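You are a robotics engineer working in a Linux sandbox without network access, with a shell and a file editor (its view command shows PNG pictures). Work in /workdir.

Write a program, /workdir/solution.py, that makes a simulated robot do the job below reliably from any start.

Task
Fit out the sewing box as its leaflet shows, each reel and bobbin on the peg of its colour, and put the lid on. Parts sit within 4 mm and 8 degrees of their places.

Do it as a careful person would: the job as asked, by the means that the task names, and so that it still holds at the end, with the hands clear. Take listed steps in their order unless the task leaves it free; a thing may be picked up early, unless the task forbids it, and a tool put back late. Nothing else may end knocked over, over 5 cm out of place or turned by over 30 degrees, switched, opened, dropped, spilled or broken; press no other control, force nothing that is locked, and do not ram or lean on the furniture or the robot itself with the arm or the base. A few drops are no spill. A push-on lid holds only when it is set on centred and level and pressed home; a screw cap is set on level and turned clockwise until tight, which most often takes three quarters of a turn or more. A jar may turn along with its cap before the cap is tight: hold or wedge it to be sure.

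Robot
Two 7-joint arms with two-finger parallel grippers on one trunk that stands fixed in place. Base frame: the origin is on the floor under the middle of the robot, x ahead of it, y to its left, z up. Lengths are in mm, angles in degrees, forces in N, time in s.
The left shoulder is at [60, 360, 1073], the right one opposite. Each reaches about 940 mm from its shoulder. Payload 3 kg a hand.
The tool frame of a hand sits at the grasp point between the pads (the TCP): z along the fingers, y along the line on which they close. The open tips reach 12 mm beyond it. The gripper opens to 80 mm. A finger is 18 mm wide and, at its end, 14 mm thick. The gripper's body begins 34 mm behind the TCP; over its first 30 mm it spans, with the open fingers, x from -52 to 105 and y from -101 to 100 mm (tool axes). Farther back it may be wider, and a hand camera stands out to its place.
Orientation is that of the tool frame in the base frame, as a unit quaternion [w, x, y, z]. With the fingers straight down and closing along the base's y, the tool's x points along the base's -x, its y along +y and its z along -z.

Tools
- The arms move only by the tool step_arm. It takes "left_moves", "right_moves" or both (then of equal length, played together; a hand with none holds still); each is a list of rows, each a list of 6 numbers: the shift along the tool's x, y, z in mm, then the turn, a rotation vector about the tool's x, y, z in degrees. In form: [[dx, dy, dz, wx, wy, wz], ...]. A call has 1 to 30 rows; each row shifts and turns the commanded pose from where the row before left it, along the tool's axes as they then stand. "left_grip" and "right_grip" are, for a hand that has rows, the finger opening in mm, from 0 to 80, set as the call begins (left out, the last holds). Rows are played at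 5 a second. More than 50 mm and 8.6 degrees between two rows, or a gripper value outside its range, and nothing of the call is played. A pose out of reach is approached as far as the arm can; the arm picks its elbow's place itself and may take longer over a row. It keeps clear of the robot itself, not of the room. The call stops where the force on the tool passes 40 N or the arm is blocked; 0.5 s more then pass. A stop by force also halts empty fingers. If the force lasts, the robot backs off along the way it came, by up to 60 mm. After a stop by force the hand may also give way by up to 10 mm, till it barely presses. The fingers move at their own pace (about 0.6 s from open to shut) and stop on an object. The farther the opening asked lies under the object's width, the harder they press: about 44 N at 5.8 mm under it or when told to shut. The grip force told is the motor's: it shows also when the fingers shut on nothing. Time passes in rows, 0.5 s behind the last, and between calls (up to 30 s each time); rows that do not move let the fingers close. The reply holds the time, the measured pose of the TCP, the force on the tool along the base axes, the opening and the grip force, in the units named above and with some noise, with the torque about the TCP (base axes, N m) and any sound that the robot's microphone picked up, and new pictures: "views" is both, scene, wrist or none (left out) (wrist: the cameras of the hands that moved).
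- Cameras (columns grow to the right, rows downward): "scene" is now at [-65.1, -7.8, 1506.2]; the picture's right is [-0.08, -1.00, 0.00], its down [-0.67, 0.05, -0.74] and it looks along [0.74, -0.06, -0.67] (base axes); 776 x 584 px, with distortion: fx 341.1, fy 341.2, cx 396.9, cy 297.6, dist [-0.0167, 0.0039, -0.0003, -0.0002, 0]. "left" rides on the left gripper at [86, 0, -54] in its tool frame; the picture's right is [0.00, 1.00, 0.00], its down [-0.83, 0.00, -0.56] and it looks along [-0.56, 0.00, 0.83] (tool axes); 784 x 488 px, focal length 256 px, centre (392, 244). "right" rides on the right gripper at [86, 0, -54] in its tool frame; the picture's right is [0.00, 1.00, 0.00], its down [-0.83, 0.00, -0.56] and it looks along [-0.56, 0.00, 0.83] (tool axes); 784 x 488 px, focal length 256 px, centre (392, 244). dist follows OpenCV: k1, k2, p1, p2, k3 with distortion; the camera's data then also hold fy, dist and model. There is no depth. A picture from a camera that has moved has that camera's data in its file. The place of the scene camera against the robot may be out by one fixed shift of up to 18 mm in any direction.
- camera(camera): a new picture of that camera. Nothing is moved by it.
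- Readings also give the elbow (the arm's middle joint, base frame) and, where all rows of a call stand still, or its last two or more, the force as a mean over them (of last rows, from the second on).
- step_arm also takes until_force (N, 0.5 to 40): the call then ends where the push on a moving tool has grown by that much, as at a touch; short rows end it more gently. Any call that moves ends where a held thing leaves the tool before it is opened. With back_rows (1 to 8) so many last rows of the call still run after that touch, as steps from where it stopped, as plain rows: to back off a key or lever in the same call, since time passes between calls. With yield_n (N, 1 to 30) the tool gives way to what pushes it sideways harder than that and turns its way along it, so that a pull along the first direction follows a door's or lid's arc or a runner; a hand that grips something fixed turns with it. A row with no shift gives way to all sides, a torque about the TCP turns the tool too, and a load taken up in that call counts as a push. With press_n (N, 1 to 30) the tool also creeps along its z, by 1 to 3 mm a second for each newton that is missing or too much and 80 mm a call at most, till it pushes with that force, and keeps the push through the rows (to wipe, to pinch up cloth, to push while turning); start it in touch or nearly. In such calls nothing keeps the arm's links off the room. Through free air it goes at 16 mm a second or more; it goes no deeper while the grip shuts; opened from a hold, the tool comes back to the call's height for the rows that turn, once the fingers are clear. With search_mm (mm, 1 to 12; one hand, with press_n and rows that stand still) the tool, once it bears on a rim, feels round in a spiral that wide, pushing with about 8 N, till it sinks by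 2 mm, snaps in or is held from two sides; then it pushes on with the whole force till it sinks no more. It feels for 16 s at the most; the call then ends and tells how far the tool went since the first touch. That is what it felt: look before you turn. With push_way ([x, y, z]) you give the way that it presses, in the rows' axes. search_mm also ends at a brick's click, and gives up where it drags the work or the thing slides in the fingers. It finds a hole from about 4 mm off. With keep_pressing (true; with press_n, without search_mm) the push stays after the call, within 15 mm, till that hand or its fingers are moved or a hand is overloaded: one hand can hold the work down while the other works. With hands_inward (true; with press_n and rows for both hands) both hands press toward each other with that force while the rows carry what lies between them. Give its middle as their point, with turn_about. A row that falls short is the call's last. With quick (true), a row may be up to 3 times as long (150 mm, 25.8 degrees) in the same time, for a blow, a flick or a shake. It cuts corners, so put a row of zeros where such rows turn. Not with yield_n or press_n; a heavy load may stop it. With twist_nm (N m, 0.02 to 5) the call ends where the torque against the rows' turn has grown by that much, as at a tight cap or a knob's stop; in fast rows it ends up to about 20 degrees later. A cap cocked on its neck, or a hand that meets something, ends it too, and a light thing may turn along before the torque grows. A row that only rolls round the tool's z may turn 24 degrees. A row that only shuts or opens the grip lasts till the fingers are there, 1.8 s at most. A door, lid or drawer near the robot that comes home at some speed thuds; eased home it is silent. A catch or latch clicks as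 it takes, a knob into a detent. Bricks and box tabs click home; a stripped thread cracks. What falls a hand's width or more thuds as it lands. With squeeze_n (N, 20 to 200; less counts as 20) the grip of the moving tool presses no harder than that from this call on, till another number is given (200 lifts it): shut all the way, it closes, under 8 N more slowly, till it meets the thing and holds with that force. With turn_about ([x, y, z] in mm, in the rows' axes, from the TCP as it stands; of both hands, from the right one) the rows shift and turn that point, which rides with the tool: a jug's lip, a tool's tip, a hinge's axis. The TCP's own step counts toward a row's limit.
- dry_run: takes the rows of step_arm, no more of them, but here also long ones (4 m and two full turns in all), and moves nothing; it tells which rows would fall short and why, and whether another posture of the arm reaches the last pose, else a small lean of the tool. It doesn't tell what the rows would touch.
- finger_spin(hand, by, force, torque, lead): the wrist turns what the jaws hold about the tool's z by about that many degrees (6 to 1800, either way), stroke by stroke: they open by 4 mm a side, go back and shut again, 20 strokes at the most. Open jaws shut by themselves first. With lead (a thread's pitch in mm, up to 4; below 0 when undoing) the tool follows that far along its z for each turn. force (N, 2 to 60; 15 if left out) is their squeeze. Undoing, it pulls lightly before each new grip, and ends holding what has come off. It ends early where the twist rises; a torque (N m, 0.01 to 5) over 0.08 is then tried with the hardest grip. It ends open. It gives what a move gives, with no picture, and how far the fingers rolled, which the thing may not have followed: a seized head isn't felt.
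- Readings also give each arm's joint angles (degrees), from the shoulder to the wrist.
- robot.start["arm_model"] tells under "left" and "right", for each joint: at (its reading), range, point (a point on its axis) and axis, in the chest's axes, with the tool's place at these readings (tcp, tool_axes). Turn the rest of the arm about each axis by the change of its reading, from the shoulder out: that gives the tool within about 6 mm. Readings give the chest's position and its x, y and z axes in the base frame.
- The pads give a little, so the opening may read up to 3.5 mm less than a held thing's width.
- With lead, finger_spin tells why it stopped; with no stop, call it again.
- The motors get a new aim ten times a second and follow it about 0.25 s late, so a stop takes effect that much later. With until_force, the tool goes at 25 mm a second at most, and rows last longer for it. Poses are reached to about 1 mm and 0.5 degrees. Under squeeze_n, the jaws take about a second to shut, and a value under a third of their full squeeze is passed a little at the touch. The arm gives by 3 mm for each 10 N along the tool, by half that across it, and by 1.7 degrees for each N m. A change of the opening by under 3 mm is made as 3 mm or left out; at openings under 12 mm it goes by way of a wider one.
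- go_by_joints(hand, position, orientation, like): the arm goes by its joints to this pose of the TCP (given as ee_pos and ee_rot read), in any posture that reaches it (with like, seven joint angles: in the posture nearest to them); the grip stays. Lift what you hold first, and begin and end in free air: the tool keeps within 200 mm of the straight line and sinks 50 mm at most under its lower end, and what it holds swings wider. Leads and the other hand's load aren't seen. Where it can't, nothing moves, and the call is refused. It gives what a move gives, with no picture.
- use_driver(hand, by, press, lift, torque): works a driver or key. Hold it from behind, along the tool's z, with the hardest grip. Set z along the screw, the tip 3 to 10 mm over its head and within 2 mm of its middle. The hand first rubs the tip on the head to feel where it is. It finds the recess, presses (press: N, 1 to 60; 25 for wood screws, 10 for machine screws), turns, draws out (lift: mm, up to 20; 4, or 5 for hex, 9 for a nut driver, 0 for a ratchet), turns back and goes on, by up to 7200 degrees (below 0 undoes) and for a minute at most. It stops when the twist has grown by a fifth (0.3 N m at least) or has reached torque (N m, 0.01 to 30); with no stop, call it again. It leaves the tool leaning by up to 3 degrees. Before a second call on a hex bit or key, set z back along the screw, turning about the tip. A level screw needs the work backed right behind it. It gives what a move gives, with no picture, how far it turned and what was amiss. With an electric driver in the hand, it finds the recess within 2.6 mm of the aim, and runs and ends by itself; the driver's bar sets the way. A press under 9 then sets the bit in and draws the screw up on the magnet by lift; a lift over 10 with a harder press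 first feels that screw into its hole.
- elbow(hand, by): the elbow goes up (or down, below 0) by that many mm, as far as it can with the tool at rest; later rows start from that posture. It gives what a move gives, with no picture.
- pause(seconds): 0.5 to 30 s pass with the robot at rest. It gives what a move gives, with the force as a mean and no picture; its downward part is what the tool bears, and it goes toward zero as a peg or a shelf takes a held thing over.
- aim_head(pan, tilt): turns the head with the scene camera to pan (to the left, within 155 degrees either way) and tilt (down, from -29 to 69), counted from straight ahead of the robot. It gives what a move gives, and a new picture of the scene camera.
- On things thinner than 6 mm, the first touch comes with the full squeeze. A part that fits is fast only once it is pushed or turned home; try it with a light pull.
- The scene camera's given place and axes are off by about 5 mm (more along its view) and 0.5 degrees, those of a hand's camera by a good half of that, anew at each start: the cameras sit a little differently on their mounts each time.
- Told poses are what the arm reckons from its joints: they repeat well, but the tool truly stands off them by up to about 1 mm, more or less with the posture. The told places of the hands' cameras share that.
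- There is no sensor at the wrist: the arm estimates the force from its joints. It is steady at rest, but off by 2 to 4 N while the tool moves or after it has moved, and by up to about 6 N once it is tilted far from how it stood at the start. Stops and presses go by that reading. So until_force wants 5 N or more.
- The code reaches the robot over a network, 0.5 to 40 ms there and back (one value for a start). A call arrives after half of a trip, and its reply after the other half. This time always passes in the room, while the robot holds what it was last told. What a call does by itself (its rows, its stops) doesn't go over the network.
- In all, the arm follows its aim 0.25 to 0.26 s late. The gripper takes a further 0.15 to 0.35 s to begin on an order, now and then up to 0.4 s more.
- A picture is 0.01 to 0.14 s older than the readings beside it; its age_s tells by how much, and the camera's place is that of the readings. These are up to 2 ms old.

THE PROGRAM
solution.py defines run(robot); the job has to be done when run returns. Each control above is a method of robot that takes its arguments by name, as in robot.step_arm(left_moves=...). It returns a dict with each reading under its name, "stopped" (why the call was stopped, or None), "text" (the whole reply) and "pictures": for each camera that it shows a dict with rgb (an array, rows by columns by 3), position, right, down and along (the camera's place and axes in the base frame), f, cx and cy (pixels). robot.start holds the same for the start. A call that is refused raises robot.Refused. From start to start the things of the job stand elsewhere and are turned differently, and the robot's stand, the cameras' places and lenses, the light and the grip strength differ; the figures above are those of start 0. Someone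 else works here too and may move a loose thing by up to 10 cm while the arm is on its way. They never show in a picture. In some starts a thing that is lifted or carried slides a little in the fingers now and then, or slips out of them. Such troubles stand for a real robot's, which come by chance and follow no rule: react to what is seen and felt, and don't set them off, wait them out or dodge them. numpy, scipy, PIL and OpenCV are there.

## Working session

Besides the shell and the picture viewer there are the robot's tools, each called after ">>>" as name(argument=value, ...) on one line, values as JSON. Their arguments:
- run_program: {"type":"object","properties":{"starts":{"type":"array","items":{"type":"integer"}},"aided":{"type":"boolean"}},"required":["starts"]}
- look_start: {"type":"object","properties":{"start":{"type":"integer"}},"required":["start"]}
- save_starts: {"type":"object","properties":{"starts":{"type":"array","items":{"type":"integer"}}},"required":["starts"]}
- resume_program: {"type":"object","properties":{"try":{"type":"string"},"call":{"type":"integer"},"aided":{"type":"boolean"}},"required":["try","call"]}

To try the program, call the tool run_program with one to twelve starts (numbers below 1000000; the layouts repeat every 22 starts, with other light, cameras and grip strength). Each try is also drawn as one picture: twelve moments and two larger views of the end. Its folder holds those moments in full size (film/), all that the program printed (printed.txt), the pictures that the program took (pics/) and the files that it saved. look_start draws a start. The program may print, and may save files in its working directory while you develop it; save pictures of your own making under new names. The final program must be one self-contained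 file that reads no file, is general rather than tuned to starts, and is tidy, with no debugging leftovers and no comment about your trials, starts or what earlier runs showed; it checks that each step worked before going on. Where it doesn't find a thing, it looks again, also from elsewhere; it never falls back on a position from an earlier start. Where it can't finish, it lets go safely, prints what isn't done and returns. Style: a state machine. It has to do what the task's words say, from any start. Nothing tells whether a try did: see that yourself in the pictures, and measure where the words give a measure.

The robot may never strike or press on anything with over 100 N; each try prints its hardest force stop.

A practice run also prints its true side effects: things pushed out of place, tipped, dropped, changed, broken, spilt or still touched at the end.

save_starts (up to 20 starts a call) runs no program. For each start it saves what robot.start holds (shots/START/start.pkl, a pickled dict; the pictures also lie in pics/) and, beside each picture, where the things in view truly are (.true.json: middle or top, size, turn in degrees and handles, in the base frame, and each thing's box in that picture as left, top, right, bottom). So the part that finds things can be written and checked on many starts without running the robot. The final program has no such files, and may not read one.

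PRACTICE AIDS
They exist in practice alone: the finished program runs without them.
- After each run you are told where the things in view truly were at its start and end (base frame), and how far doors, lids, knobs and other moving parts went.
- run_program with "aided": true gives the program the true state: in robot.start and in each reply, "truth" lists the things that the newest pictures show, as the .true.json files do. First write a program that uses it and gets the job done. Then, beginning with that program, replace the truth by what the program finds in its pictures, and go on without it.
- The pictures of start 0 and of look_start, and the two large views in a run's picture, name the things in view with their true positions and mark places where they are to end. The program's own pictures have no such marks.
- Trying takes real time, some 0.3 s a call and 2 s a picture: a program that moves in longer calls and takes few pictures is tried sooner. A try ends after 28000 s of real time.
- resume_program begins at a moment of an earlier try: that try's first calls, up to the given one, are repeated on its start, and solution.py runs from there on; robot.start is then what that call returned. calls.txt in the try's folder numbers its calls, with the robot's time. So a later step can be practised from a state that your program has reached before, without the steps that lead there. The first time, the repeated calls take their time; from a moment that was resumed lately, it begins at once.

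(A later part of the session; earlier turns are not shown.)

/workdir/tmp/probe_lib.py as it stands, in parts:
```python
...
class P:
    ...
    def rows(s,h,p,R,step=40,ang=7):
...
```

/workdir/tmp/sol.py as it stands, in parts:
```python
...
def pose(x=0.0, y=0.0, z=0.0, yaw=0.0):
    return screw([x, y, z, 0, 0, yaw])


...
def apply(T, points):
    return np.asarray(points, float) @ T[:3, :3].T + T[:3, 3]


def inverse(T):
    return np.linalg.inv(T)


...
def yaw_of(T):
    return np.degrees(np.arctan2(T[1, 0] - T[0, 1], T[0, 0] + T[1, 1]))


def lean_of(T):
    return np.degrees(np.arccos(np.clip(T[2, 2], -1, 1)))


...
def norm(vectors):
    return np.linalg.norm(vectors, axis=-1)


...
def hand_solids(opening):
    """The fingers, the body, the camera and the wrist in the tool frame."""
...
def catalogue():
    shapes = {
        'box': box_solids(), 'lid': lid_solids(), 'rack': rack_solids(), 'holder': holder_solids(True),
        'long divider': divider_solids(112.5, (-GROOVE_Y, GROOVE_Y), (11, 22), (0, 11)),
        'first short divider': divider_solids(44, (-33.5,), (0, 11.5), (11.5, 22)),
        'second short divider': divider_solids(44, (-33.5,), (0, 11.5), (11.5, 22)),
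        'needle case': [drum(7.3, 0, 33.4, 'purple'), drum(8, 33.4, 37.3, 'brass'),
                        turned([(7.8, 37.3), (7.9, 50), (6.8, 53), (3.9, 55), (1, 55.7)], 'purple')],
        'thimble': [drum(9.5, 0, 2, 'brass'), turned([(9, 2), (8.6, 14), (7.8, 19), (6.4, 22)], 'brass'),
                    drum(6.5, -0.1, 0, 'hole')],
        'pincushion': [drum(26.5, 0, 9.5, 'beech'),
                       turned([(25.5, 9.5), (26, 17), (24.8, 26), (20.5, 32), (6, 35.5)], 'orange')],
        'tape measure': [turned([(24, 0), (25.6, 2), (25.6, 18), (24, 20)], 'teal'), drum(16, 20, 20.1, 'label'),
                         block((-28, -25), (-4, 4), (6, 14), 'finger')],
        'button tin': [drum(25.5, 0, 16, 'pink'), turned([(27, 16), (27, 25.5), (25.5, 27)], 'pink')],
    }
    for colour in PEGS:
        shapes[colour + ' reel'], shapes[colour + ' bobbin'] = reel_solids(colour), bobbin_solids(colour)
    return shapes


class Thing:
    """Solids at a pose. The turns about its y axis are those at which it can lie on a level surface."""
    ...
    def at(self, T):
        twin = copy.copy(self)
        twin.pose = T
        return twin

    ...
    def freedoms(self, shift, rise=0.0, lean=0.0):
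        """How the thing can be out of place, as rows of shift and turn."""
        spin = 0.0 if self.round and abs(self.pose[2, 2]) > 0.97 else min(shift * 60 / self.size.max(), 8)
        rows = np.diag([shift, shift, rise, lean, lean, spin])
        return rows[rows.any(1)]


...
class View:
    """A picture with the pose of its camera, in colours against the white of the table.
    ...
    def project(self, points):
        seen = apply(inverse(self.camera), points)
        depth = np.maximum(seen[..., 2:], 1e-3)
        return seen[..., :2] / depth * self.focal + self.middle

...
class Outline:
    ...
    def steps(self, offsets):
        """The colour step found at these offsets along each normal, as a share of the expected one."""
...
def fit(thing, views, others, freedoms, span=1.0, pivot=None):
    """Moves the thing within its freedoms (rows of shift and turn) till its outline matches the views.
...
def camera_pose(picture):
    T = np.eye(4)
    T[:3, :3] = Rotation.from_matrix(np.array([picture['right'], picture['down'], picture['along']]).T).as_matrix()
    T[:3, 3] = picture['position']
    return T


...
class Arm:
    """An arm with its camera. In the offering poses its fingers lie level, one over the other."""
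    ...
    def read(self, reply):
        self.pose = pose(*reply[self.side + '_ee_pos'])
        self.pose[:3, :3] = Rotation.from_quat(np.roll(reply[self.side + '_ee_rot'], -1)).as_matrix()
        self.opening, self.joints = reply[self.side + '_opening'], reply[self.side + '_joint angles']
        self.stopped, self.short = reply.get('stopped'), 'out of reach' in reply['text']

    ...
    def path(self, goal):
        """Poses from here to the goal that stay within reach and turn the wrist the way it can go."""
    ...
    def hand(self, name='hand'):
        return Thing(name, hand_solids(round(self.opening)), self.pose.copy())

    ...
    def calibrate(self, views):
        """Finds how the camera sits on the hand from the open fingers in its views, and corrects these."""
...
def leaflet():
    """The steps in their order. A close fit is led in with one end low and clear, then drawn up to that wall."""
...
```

```bash
cd /workdir/tmp && export OMP_NUM_THREADS=1 OPENBLAS_NUM_THREADS=1 && cat > fin.py <<'E'
# end state of unaided runs from their own pictures: fin.py RUN  -> a.png
import sys,glob,json,pickle,os
from sol import *
M=pickle.load(open('mount.pkl','rb'));rows=[]
for d in sorted(glob.glob(f'/workdir/runs/{sys.argv[1]}_*'),key=lambda d:int(d.split('start')[1])):
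    files=sorted((f for f in glob.glob(d+'/pics/*.png') if 'scene' not in f),key=lambda f:int(os.path.basename(f).split('_')[0]))[2:]
    arms={}
    def load(f,white=None):
        p=json.load(open(f[:-3]+'json'));p['rgb']=cv2.imread(f)[...,::-1];c=camera_pose(p)
        return View(p,c,Thing('hand',hand_solids(80),c@inverse(M)),white)
    for side in ('left','right'):
        a=Arm.__new__(Arm);a.mount=M;vs=[load(f) for f in files if side in f][:4] if 0 else [load(f) for f in [g for g in files if side in g][:4]]
        a.calibrate(vs);a.white=vs[0].white;arms[side]=a
    def view(f):
        a=arms['left' if 'left' in f else 'right'];v=load(f,a.white);v.camera=v.hand.pose@a.mount;return v
    models={n:Thing(n,s) for n,s in catalogue().items()};steps=leaflet()
    last=view(files[-1]);p=last.hand.pose[:3,3];best=(0,None)
    for dx,dy in itertools.product((-6,0,6),(-6,0,6)):
        lid=models['lid'].at(pose(p[0]+dx,p[1]+dy,770.8));s=fit(lid,[last],[],lid.freedoms(3,2,1));best=max(best,(s,lid),key=first)
    s,lid=best;out=f'{d[-12:]} printed[{open(d+"/printed.txt").read().strip()}] lid {s:.2f} {np.round(lid.pose[:3,3],1)} lean {lean_of(lid.pose):.1f} yaw {yaw_of(lid.pose):.1f}'
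    def crop(v,pt,half=(130,130)):
        px=v.project(np.array(pt,float));im=np.clip(v.image*235,0,255).astype(np.uint8)
        return cv2.resize(cv2.getRectSubPix(im,(520,330),tuple(map(float,np.clip(px,(260,165),(524,323))))),(440,280),interpolation=cv2.INTER_AREA)
    ims=[]
    B=pose(*lid.pose[:2,3],740,yaw_of(lid.pose));tin=B@steps['button tin'].seat
    for f in files[::-1][1:40]:
        v=view(f);h=v.hand.pose[:3,3]
        if norm((h-tin[:3,3])[:2])<25 and h[2]>830:
            box=models['box'].at(B);T={'box':box}
            def fill():
                for n,st in steps.items():
                    if n!='lid': T[n]=models[n].at(T[st.receiver].pose@st.seat)
            fill();sb=fit(box,[v],list(T.values()),box.freedoms(3,1));fill();t=T['button tin'];t0=t.place
            st=fit(t,[v],list(T.values()),t.freedoms(2,1.5,2));out+=f' | box {sb:.2f} {np.round(box.pose[:3,3],1)} tin {st:.2f} off {np.round(t.place-t0,1)} lean {lean_of(t.pose):.1f}'
            ims.append(crop(v,B[:3,3]+(0,-30,30)));break
    else: ims.append(np.zeros((280,440,3),np.uint8))
    ims.append(crop(last,lid.place))
    film=cv2.imread(sorted(glob.glob(d+'/film/*'))[-1])[...,::-1];sc=json.load(open(d+'/pics/000_scene.json'))
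    q=apply(inverse(camera_pose(sc)),lid.place);px=q[:2]/q[2]*sc['f']+(sc['cx'],sc['cy']);k=film.shape[1]/cv2.imread(d+'/pics/000_scene.png').shape[1]
    ims.append(cv2.resize(cv2.getRectSubPix(np.ascontiguousarray(film),(int(176*k),int(112*k)),tuple(map(float,px*k))),(440,280),interpolation=cv2.INTER_CUBIC))
    row=np.ascontiguousarray(np.hstack(ims));cv2.putText(row,d.split('_')[1],(5,20),0,.7,(255,0,255),2);rows.append(row);print(out,flush=True)
cv2.imwrite('a.png',np.vstack(rows)[...,::-1])
E
python fin.py 034
```

```text
/034_start92 printed[] lid 0.85 [762.4  -9.7 770.2] lean 0.2 yaw 0.4 | box 0.67 [765.2  -9.6 741.2] tin 1.00 off [-0.5  0.3  2. ] lean 0.6
/034_start93 printed[] lid 0.87 [763.4  -8.4 770.4] lean 0.3 yaw -0.4 | box 0.64 [765.7 -10.9 740.9] tin 0.88 off [ 0.6 -0.8  0.8] lean 0.3
/034_start94 printed[] lid 0.88 [763.3  -9.4 769.7] lean 0.4 yaw -0.9 | box 0.68 [764.1 -11.7 740.1] tin 0.99 off [-0.4 -1.3  1.1] lean 0.1
/034_start95 printed[] lid 0.82 [764.8  -5.2 770.5] lean 0.3 yaw -0.4 | box 0.63 [768.7  -8.4 741.1] tin 1.00 off [ 0.5 -0.6  0.4] lean 0.4
```

View /workdir/tmp/a.png

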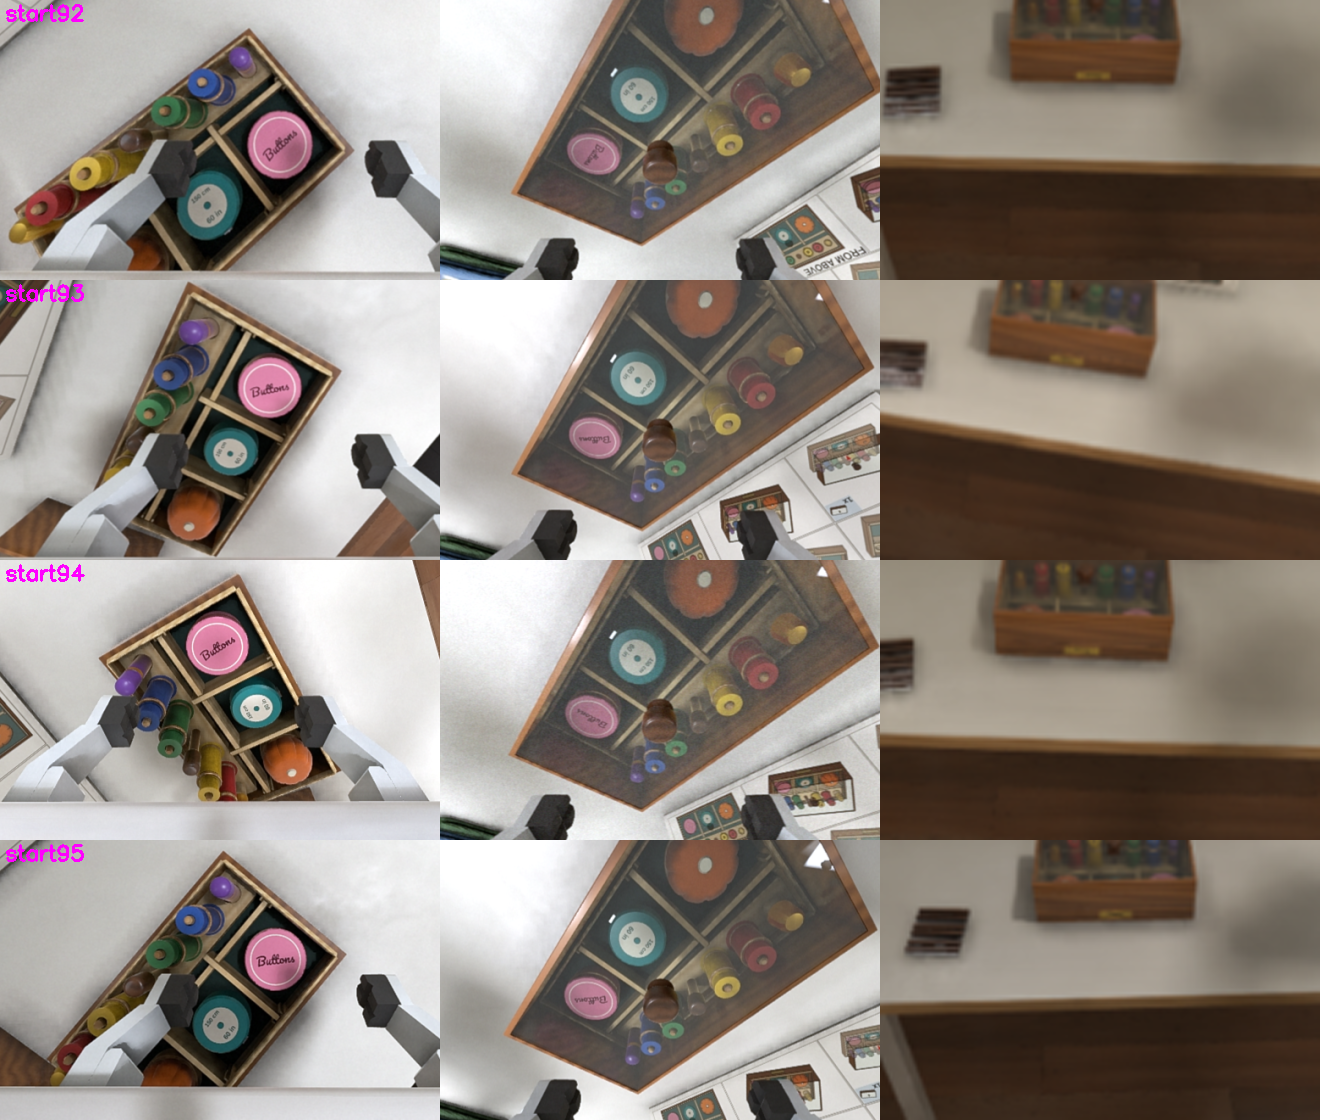

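```bash
cd /workdir/tmp && export OMP_NUM_THREADS=1 OPENBLAS_NUM_THREADS=1 && ls *.png | head -50; ls ../shots | head -30; python - <<'E'
import json,glob
for f in sorted(glob.glob('/workdir/shots/0/pics/*.true.json'))+sorted(glob.glob('/workdir/start0/pics/*.true.json')):
    t=json.load(open(f));print(f,[ (x.get('name')) for x in (t if isinstance(t,list) else t.get('things',[]))])
E
grep -l "tin" ../shots/*/pics/*.true.json | head -3
```

```text
a.png
b.png
leaflet.png
ov0.png
ov1.png
top.png
0
1
10
11
12
13
14
15
16
17
18
19
2
20
21
22
23
3
4
5
6
7
8
9
/workdir/shots/0/pics/000_left.true.json ['long divider', 'short divider', 'short divider', 'peg rack', 'cotton reel', 'plastic bobbin', 'cotton reel', 'plastic bobbin', 'cotton reel', 'plastic bobbin', 'cotton reel', 'plastic bobbin', 'brass thimble', 'needle case', 'felt pincushion', 'round tape measure']
/workdir/shots/0/pics/000_right.true.json ['long divider', 'short divider', 'short divider', 'peg rack', 'cotton reel', 'plastic bobbin', 'cotton reel', 'plastic bobbin', 'cotton reel', 'plastic bobbin', 'cotton reel', 'plastic bobbin', 'brass thimble', 'needle case', 'felt pincushion', 'round tape measure']
/workdir/shots/0/pics/000_scene.true.json ['long divider', 'short divider', 'short divider', 'peg rack', 'cotton reel', 'plastic bobbin', 'cotton reel', 'plastic bobbin', 'cotton reel', 'plastic bobbin', 'cotton reel', 'plastic bobbin', 'brass thimble', 'needle case', 'felt pincushion', 'round tape measure']
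```

View /workdir/tmp/leaflet.png

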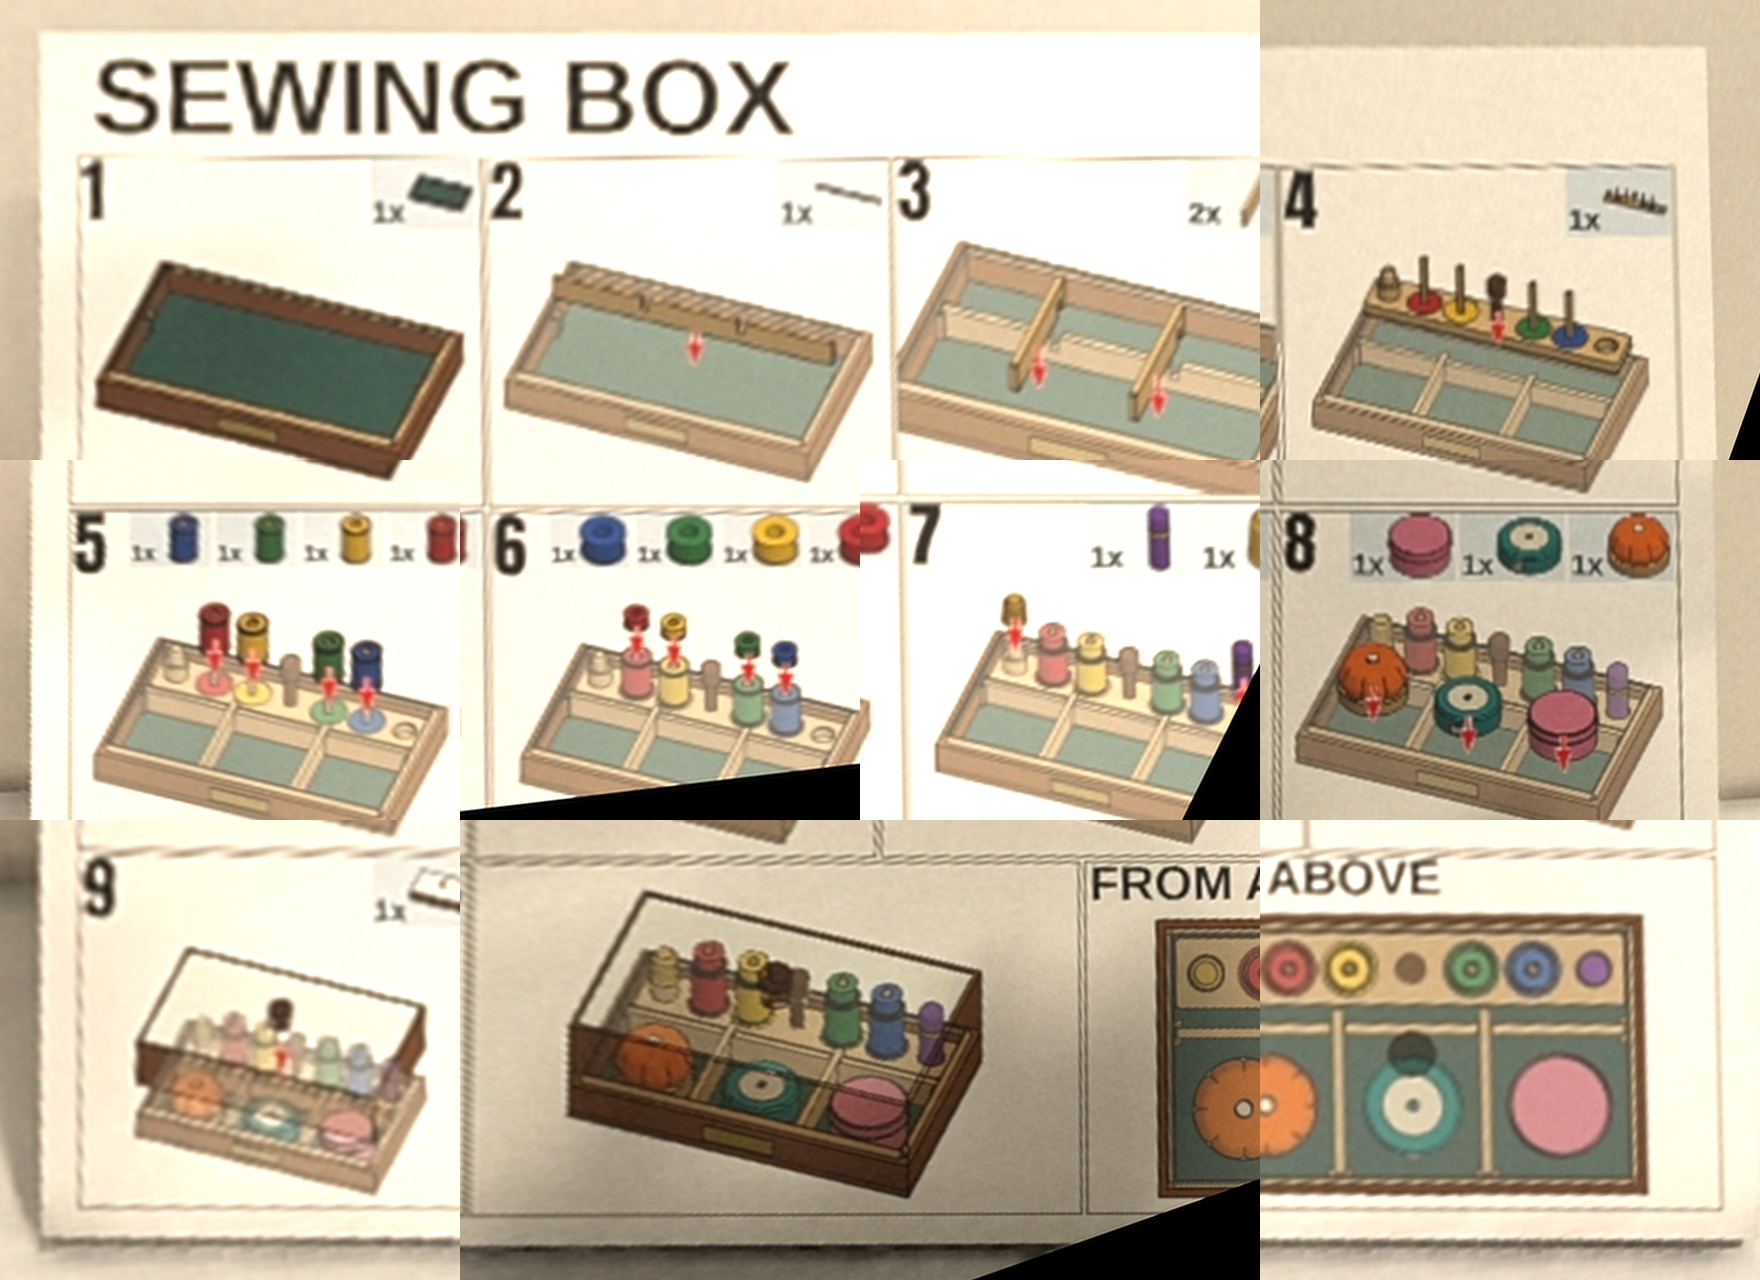

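>>> run_program(starts=[96,97,98,99])

```text
start 96: the program ran to its end; ended at 866 s after 457 calls; force stops 0; side effects: none; picture: runs/035_start96/film.png
truly, at the start (base frame, mm): long divider middle [658.0, 286.0, 755.0], turned -77.0 degrees; short divider middle [592.0, 270.0, 755.0], turned -77.0 degrees; short divider middle [625.0, 278.0, 755.0], turned -77.0 degrees; peg rack middle [640.0, 13.0, 773.0], turned -80.0 degrees; cotton reel middle [716.0, -291.0, 758.0], turned 85.0 degrees; plastic bobbin middle [587.0, -254.0, 746.0], turned 71.0 degrees; cotton reel middle [706.0, -168.0, 758.0], turned 109.0 degrees; plastic bobbin middle [645.0, -249.0, 746.0], turned 112.0 degrees; cotton reel middle [829.0, -405.0, 758.0], turned 61.0 degrees; plastic bobbin middle [590.0, -178.0, 746.0], turned 115.0 degrees; cotton reel middle [712.0, -245.0, 758.0], turned 125.0 degrees; plastic bobbin middle [640.0, -330.0, 746.0], turned 120.0 degrees; brass thimble middle [763.0, -296.0, 751.0], turned 86.0 degrees; needle case middle [847.0, -279.0, 768.0], turned 108.0 degrees; felt pincushion middle [845.0, -335.0, 758.0], turned -86.0 degrees; round tape measure middle [784.0, -224.0, 750.0], turned -86.0 degrees
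truly, at the end (base frame, mm): long divider middle [773.0, -9.0, 759.0], turned -90.0 degrees; short divider middle [741.0, -47.0, 759.0], turned 0.0 degrees; short divider middle [740.0, 30.0, 759.0], turned 1.0 degrees; peg rack middle [805.0, -9.0, 781.0], turned -90.0 degrees; cotton reel middle [806.0, 55.0, 780.0], turned 85.0 degrees; plastic bobbin middle [806.0, 55.0, 804.0], turned 60.0 degrees; cotton reel middle [806.0, 23.0, 780.0], turned 79.0 degrees; plastic bobbin middle [806.0, 23.0, 804.0], turned 93.0 degrees; cotton reel middle [806.0, -40.0, 780.0], turned 81.0 degrees; plastic bobbin middle [806.0, -41.0, 804.0], turned 114.0 degrees; cotton reel middle [806.0, -72.0, 780.0], turned 143.0 degrees; plastic bobbin middle [806.0, -73.0, 804.0], turned 130.0 degrees; brass thimble middle [806.0, 87.0, 787.0], turned 96.0 degrees; needle case middle [805.0, -105.0, 780.0], turned 128.0 degrees; felt pincushion middle [732.0, 68.0, 766.0], turned -37.0 degrees; round tape measure middle [734.0, -10.0, 758.0], turned -89.0 degrees

start 97: the program ran to its end; ended at 882 s after 474 calls; force stops 0; side effects: none; picture: runs/035_start97/film.png
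truly, at the start (base frame, mm): long divider middle [681.0, 236.0, 755.0], turned -111.0 degrees; short divider middle [618.0, 261.0, 755.0], turned -111.0 degrees; short divider middle [649.0, 248.0, 755.0], turned -111.0 degrees; peg rack middle [630.0, -5.0, 773.0], turned -101.0 degrees; cotton reel middle [590.0, -236.0, 758.0], turned 74.0 degrees; plastic bobbin middle [683.0, -313.0, 746.0], turned 80.0 degrees; cotton reel middle [691.0, -170.0, 758.0], turned 94.0 degrees; plastic bobbin middle [592.0, -362.0, 746.0], turned 76.0 degrees; cotton reel middle [773.0, -391.0, 758.0], turned 67.0 degrees; plastic bobbin middle [592.0, -153.0, 746.0], turned 57.0 degrees; cotton reel middle [682.0, -257.0, 758.0], turned 115.0 degrees; plastic bobbin middle [577.0, -309.0, 746.0], turned 88.0 degrees; brass thimble middle [844.0, -292.0, 751.0], turned 121.0 degrees; needle case middle [738.0, -298.0, 768.0], turned 94.0 degrees; felt pincushion middle [941.0, -303.0, 758.0], turned -65.0 degrees; round tape measure middle [773.0, -222.0, 750.0], turned -109.0 degrees
truly, at the end (base frame, mm): long divider middle [777.0, -12.0, 759.0], turned -90.0 degrees; short divider middle [744.0, -51.0, 759.0], turned 0.0 degrees; short divider middle [744.0, 26.0, 759.0], turned 0.0 degrees; peg rack middle [809.0, -12.0, 781.0], turned -90.0 degrees; cotton reel middle [809.0, 52.0, 780.0], turned 114.0 degrees; plastic bobbin middle [809.0, 52.0, 804.0], turned 70.0 degrees; cotton reel middle [809.0, 19.0, 780.0], turned 94.0 degrees; plastic bobbin middle [809.0, 20.0, 804.0], turned -145.0 degrees; cotton reel middle [809.0, -44.0, 780.0], turned 86.0 degrees; plastic bobbin middle [809.0, -44.0, 804.0], turned 48.0 degrees; cotton reel middle [809.0, -76.0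, 780.0], turned 137.0 degrees; plastic bobbin middle [808.0, -76.0, 804.0], turned 107.0 degrees; brass thimble middle [809.0, 84.0, 787.0], turned 130.0 degrees; needle case middle [808.0, -109.0, 780.0], turned 114.0 degrees; felt pincushion middle [737.0, 63.0, 766.0], turned -94.0 degrees; round tape measure middle [737.0, -12.0, 758.0], turned -91.0 degrees

start 98: the program ran to its end; ended at 933 s after 494 calls; force stops 0; side effects: none; picture: runs/035_start98/film.png
truly, at the start (base frame, mm): long divider middle [653.0, 240.0, 755.0], turned -96.0 degrees; short divider middle [585.0, 247.0, 755.0], turned -96.0 degrees; short divider middle [619.0, 244.0, 755.0], turned -96.0 degrees; peg rack middle [660.0, -24.0, 773.0], turned -86.0 degrees; cotton reel middle [695.0, -298.0, 758.0], turned 112.0 degrees; plastic bobbin middle [654.0, -244.0, 746.0], turned 66.0 degrees; cotton reel middle [699.0, -171.0, 758.0], turned 101.0 degrees; plastic bobbin middle [579.0, -357.0, 746.0], turned 85.0 degrees; cotton reel middle [699.0, -373.0, 758.0], turned 99.0 degrees; plastic bobbin middle [710.0, -237.0, 746.0], turned 118.0 degrees; cotton reel middle [584.0, -125.0, 758.0], turned 80.0 degrees; plastic bobbin middle [581.0, -254.0, 746.0], turned 99.0 degrees; brass thimble middle [783.0, -280.0, 751.0], turned 125.0 degrees; needle case middle [797.0, -339.0, 768.0], turned 65.0 degrees; felt pincushion middle [899.0, -297.0, 758.0], turned -120.0 degrees; round tape measure middle [791.0, -195.0, 750.0], turned -111.0 degrees
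truly, at the end (base frame, mm): long divider middle [780.0, -8.0, 759.0], turned 91.0 degrees; short divider middle [748.0, -47.0, 759.0], turned 1.0 degrees; short divider middle [747.0, 30.0, 759.0], turned 1.0 degrees; peg rack middle [812.0, -7.0, 781.0], turned -89.0 degrees; cotton reel middle [812.0, 56.0, 780.0], turned 113.0 degrees; plastic bobbin middle [811.0, 57.0, 804.0], turned 136.0 degrees; cotton reel middle [812.0, 24.0, 780.0], turned 125.0 degrees; plastic bobbin middle [811.0, 25.0, 804.0], turned -3.0 degrees; cotton reel middle [813.0, -39.0, 780.0], turned 120.0 degrees; plastic bobbin middle [813.0, -39.0, 804.0], turned 118.0 degrees; cotton reel middle [813.0, -71.0, 780.0], turned 80.0 degrees; plastic bobbin middle [813.0, -71.0, 804.0], turned 99.0 degrees; brass thimble middle [811.0, 88.0, 787.0], turned 144.0 degrees; needle case middle [813.0, -104.0, 780.0], turned 85.0 degrees; felt pincushion middle [739.0, 69.0, 766.0], turned -140.0 degrees; round tape measure middle [740.0, -9.0, 758.0], turned -89.0 degrees

start 99: the program ran to its end; ended at 2552 s after 1241 calls; force stops 0; side effects: none; picture: runs/035_start99/film.png
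truly, at the start (base frame, mm): long divider middle [681.0, 267.0, 755.0], turned -103.0 degrees; short divider middle [615.0, 283.0, 755.0], turned -103.0 degrees; short divider middle [648.0, 275.0, 755.0], turned -103.0 degrees; peg rack middle [638.0, 23.0, 773.0], turned -83.0 degrees; cotton reel middle [703.0, -289.0, 758.0], turned 110.0 degrees; plastic bobbin middle [594.0, -259.0, 746.0], turned 105.0 degrees; cotton reel middle [659.0, -146.0, 758.0], turned 92.0 degrees; plastic bobbin middle [729.0, -429.0, 746.0], turned 79.0 degrees; cotton reel middle [719.0, -384.0, 758.0], turned 117.0 degrees; plastic bobbin middle [613.0, -214.0, 746.0], turned 124.0 degrees; cotton reel middle [583.0, -170.0, 758.0], turned 93.0 degrees; plastic bobbin middle [706.0, -338.0, 746.0], turned 54.0 degrees; brass thimble middle [689.0, -228.0, 751.0], turned 66.0 degrees; needle case middle [807.0, -371.0, 768.0], turned 57.0 degrees; felt pincushion middle [869.0, -320.0, 758.0], turned -78.0 degrees; round tape measure middle [797.0, -207.0, 750.0], turned -98.0 degrees
truly, at the end (base frame, mm): long divider middle [668.0, -83.0, 751.0], turned 92.0 degrees; short divider middle [736.0, -42.0, 759.0], turned 4.0 degrees; short divider middle [714.0, -109.0, 767.0], turned 177.0 degrees; peg rack middle [802.0, -11.0, 781.0], turned -93.0 degrees; cotton reel middle [805.0, 53.0, 780.0], turned 108.0 degrees; plastic bobbin middle [805.0, 53.0, 804.0], turned 172.0 degrees; cotton reel middle [804.0, 21.0, 780.0], turned 9.0 degrees; plastic bobbin middle [803.0, 20.0, 804.0], turned -174.0 degrees; cotton reel middle [800.0, -43.0, 780.0], turned 138.0 degrees; plastic bobbin middle [800.0, -43.0, 804.0], turned 131.0 degrees; cotton reel middle [799.0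, -75.0, 780.0], turned 102.0 degrees; plastic bobbin middle [799.0, -75.0, 804.0], turned 48.0 degrees; brass thimble middle [806.0, 85.0, 787.0], turned 31.0 degrees; needle case middle [797.0, -108.0, 780.0], turned 115.0 degrees; felt pincushion middle [733.0, 70.0, 766.0], turned -61.0 degrees; round tape measure middle [730.0, -7.0, 758.0], turned -93.0 degrees
Stopped, the button tin would not go in. Not done: button tin, lid.
```

```bash
cd /workdir/tmp && cat > sheet.py <<'E'
import sys,glob,os,cv2,json,numpy as np
d=glob.glob(f'/workdir/runs/{sys.argv[1]}_start{sys.argv[2]}')[0];a,b=map(int,sys.argv[3:5]);st=int(sys.argv[5]) if len(sys.argv)>5 else 1
fs=sorted((f for f in glob.glob(d+'/pics/*.png') if 'scene' not in f),key=lambda f:int(os.path.basename(f).split('_')[0]))
fs=[f for f in fs if a<=int(os.path.basename(f).split('_')[0])<=b][::st][:24];ims=[]
for f in fs:
    im=cv2.resize(cv2.imread(f),(392,244),interpolation=cv2.INTER_AREA);p=json.load(open(f[:-3]+'json'))['position']
    cv2.putText(im,os.path.basename(f)[:-4]+' '+' '.join(f'{x:.0f}' for x in p),(3,14),0,.5,(255,0,255),1);ims.append(im)
ims+=[np.zeros_like(ims[0])]*(-len(ims)%4)
cv2.imwrite('a.png',np.vstack([np.hstack(ims[k:k+4]) for k in range(0,len(ims),4)]));print(len(fs),fs[-1])
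E
python sheet.py 035 99 28 140
```

```text
24 /workdir/runs/035_start99/pics/133_left.png
```

View /workdir/tmp/a.png

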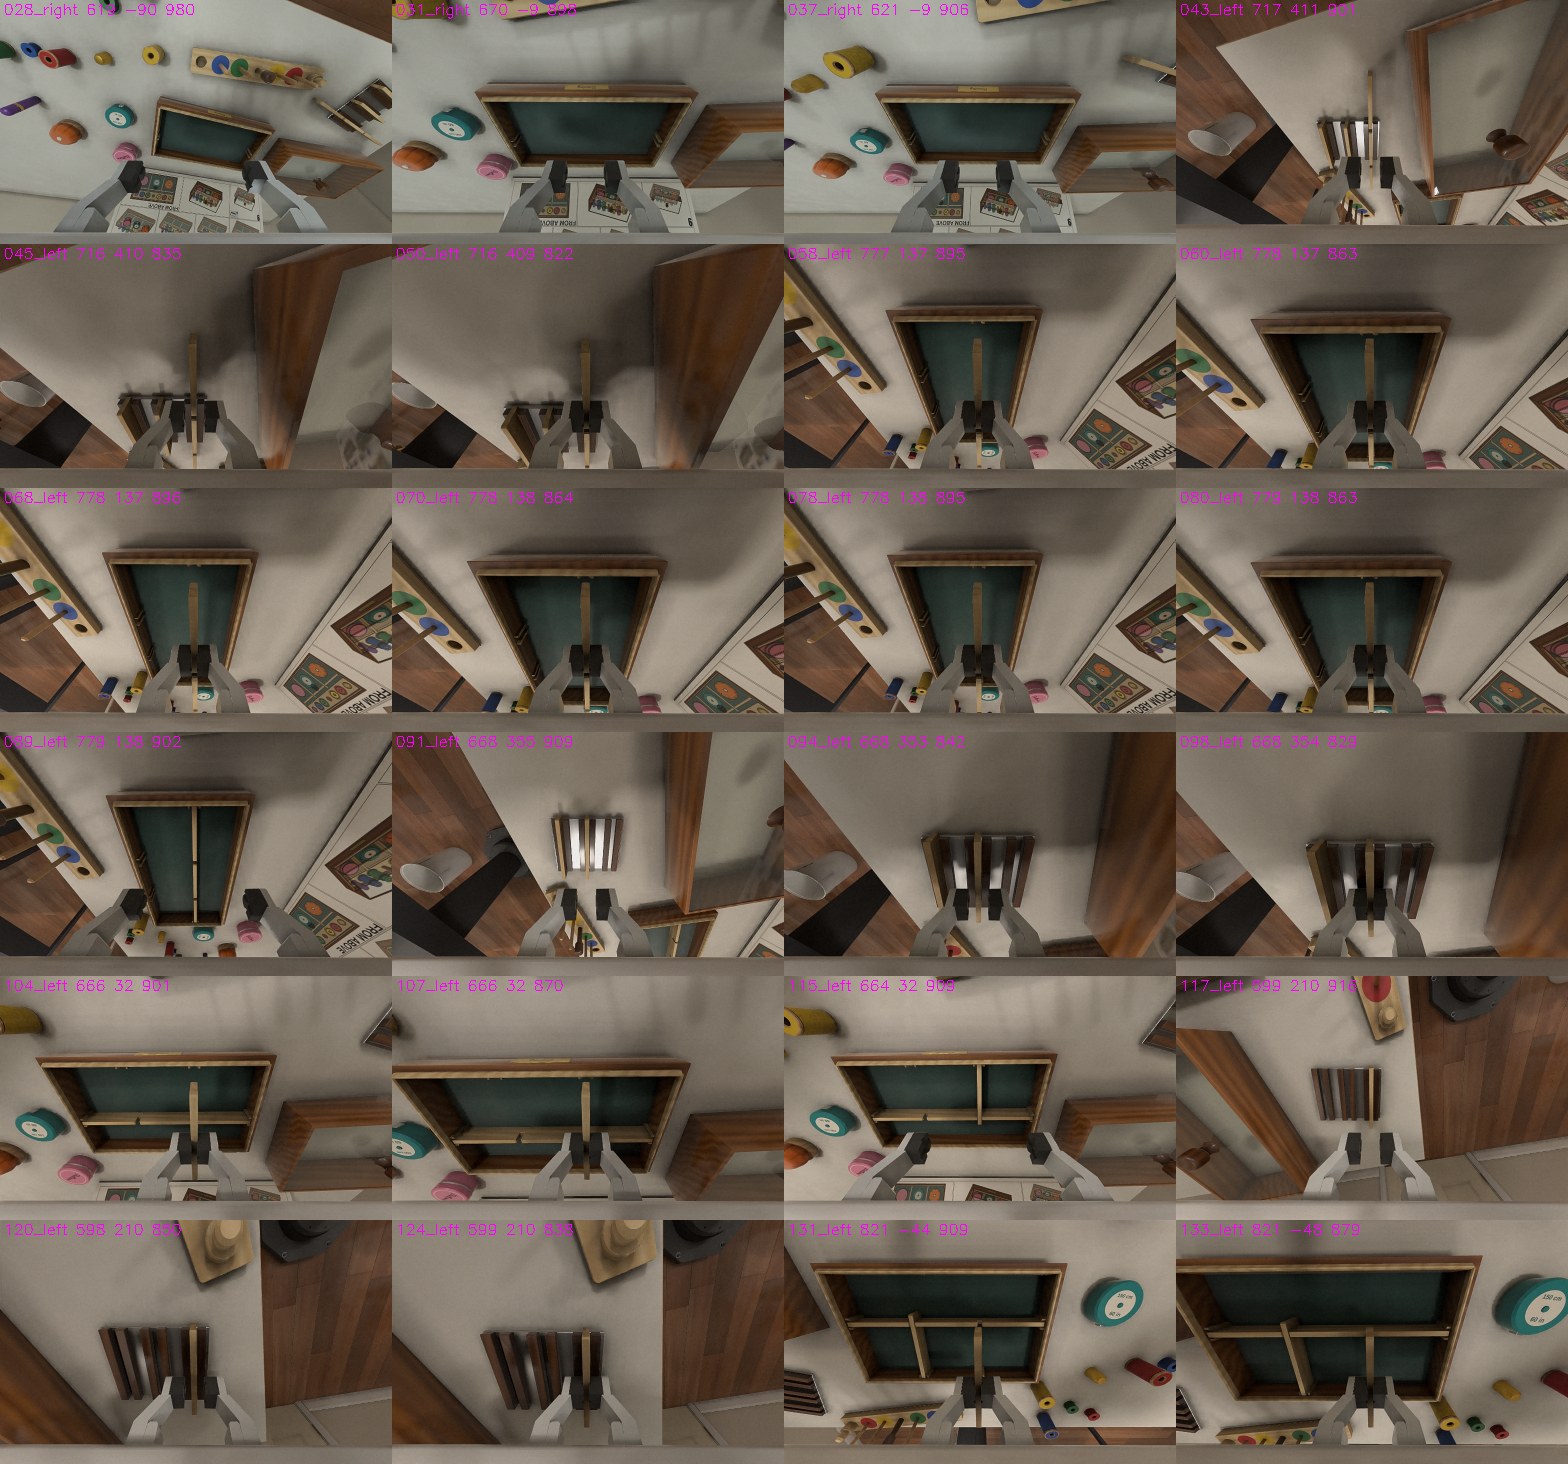

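```bash
cd /workdir/tmp && python sheet.py 035 99 134 1400 13
```

```text
24 /workdir/runs/035_start99/pics/1165_right.png
```

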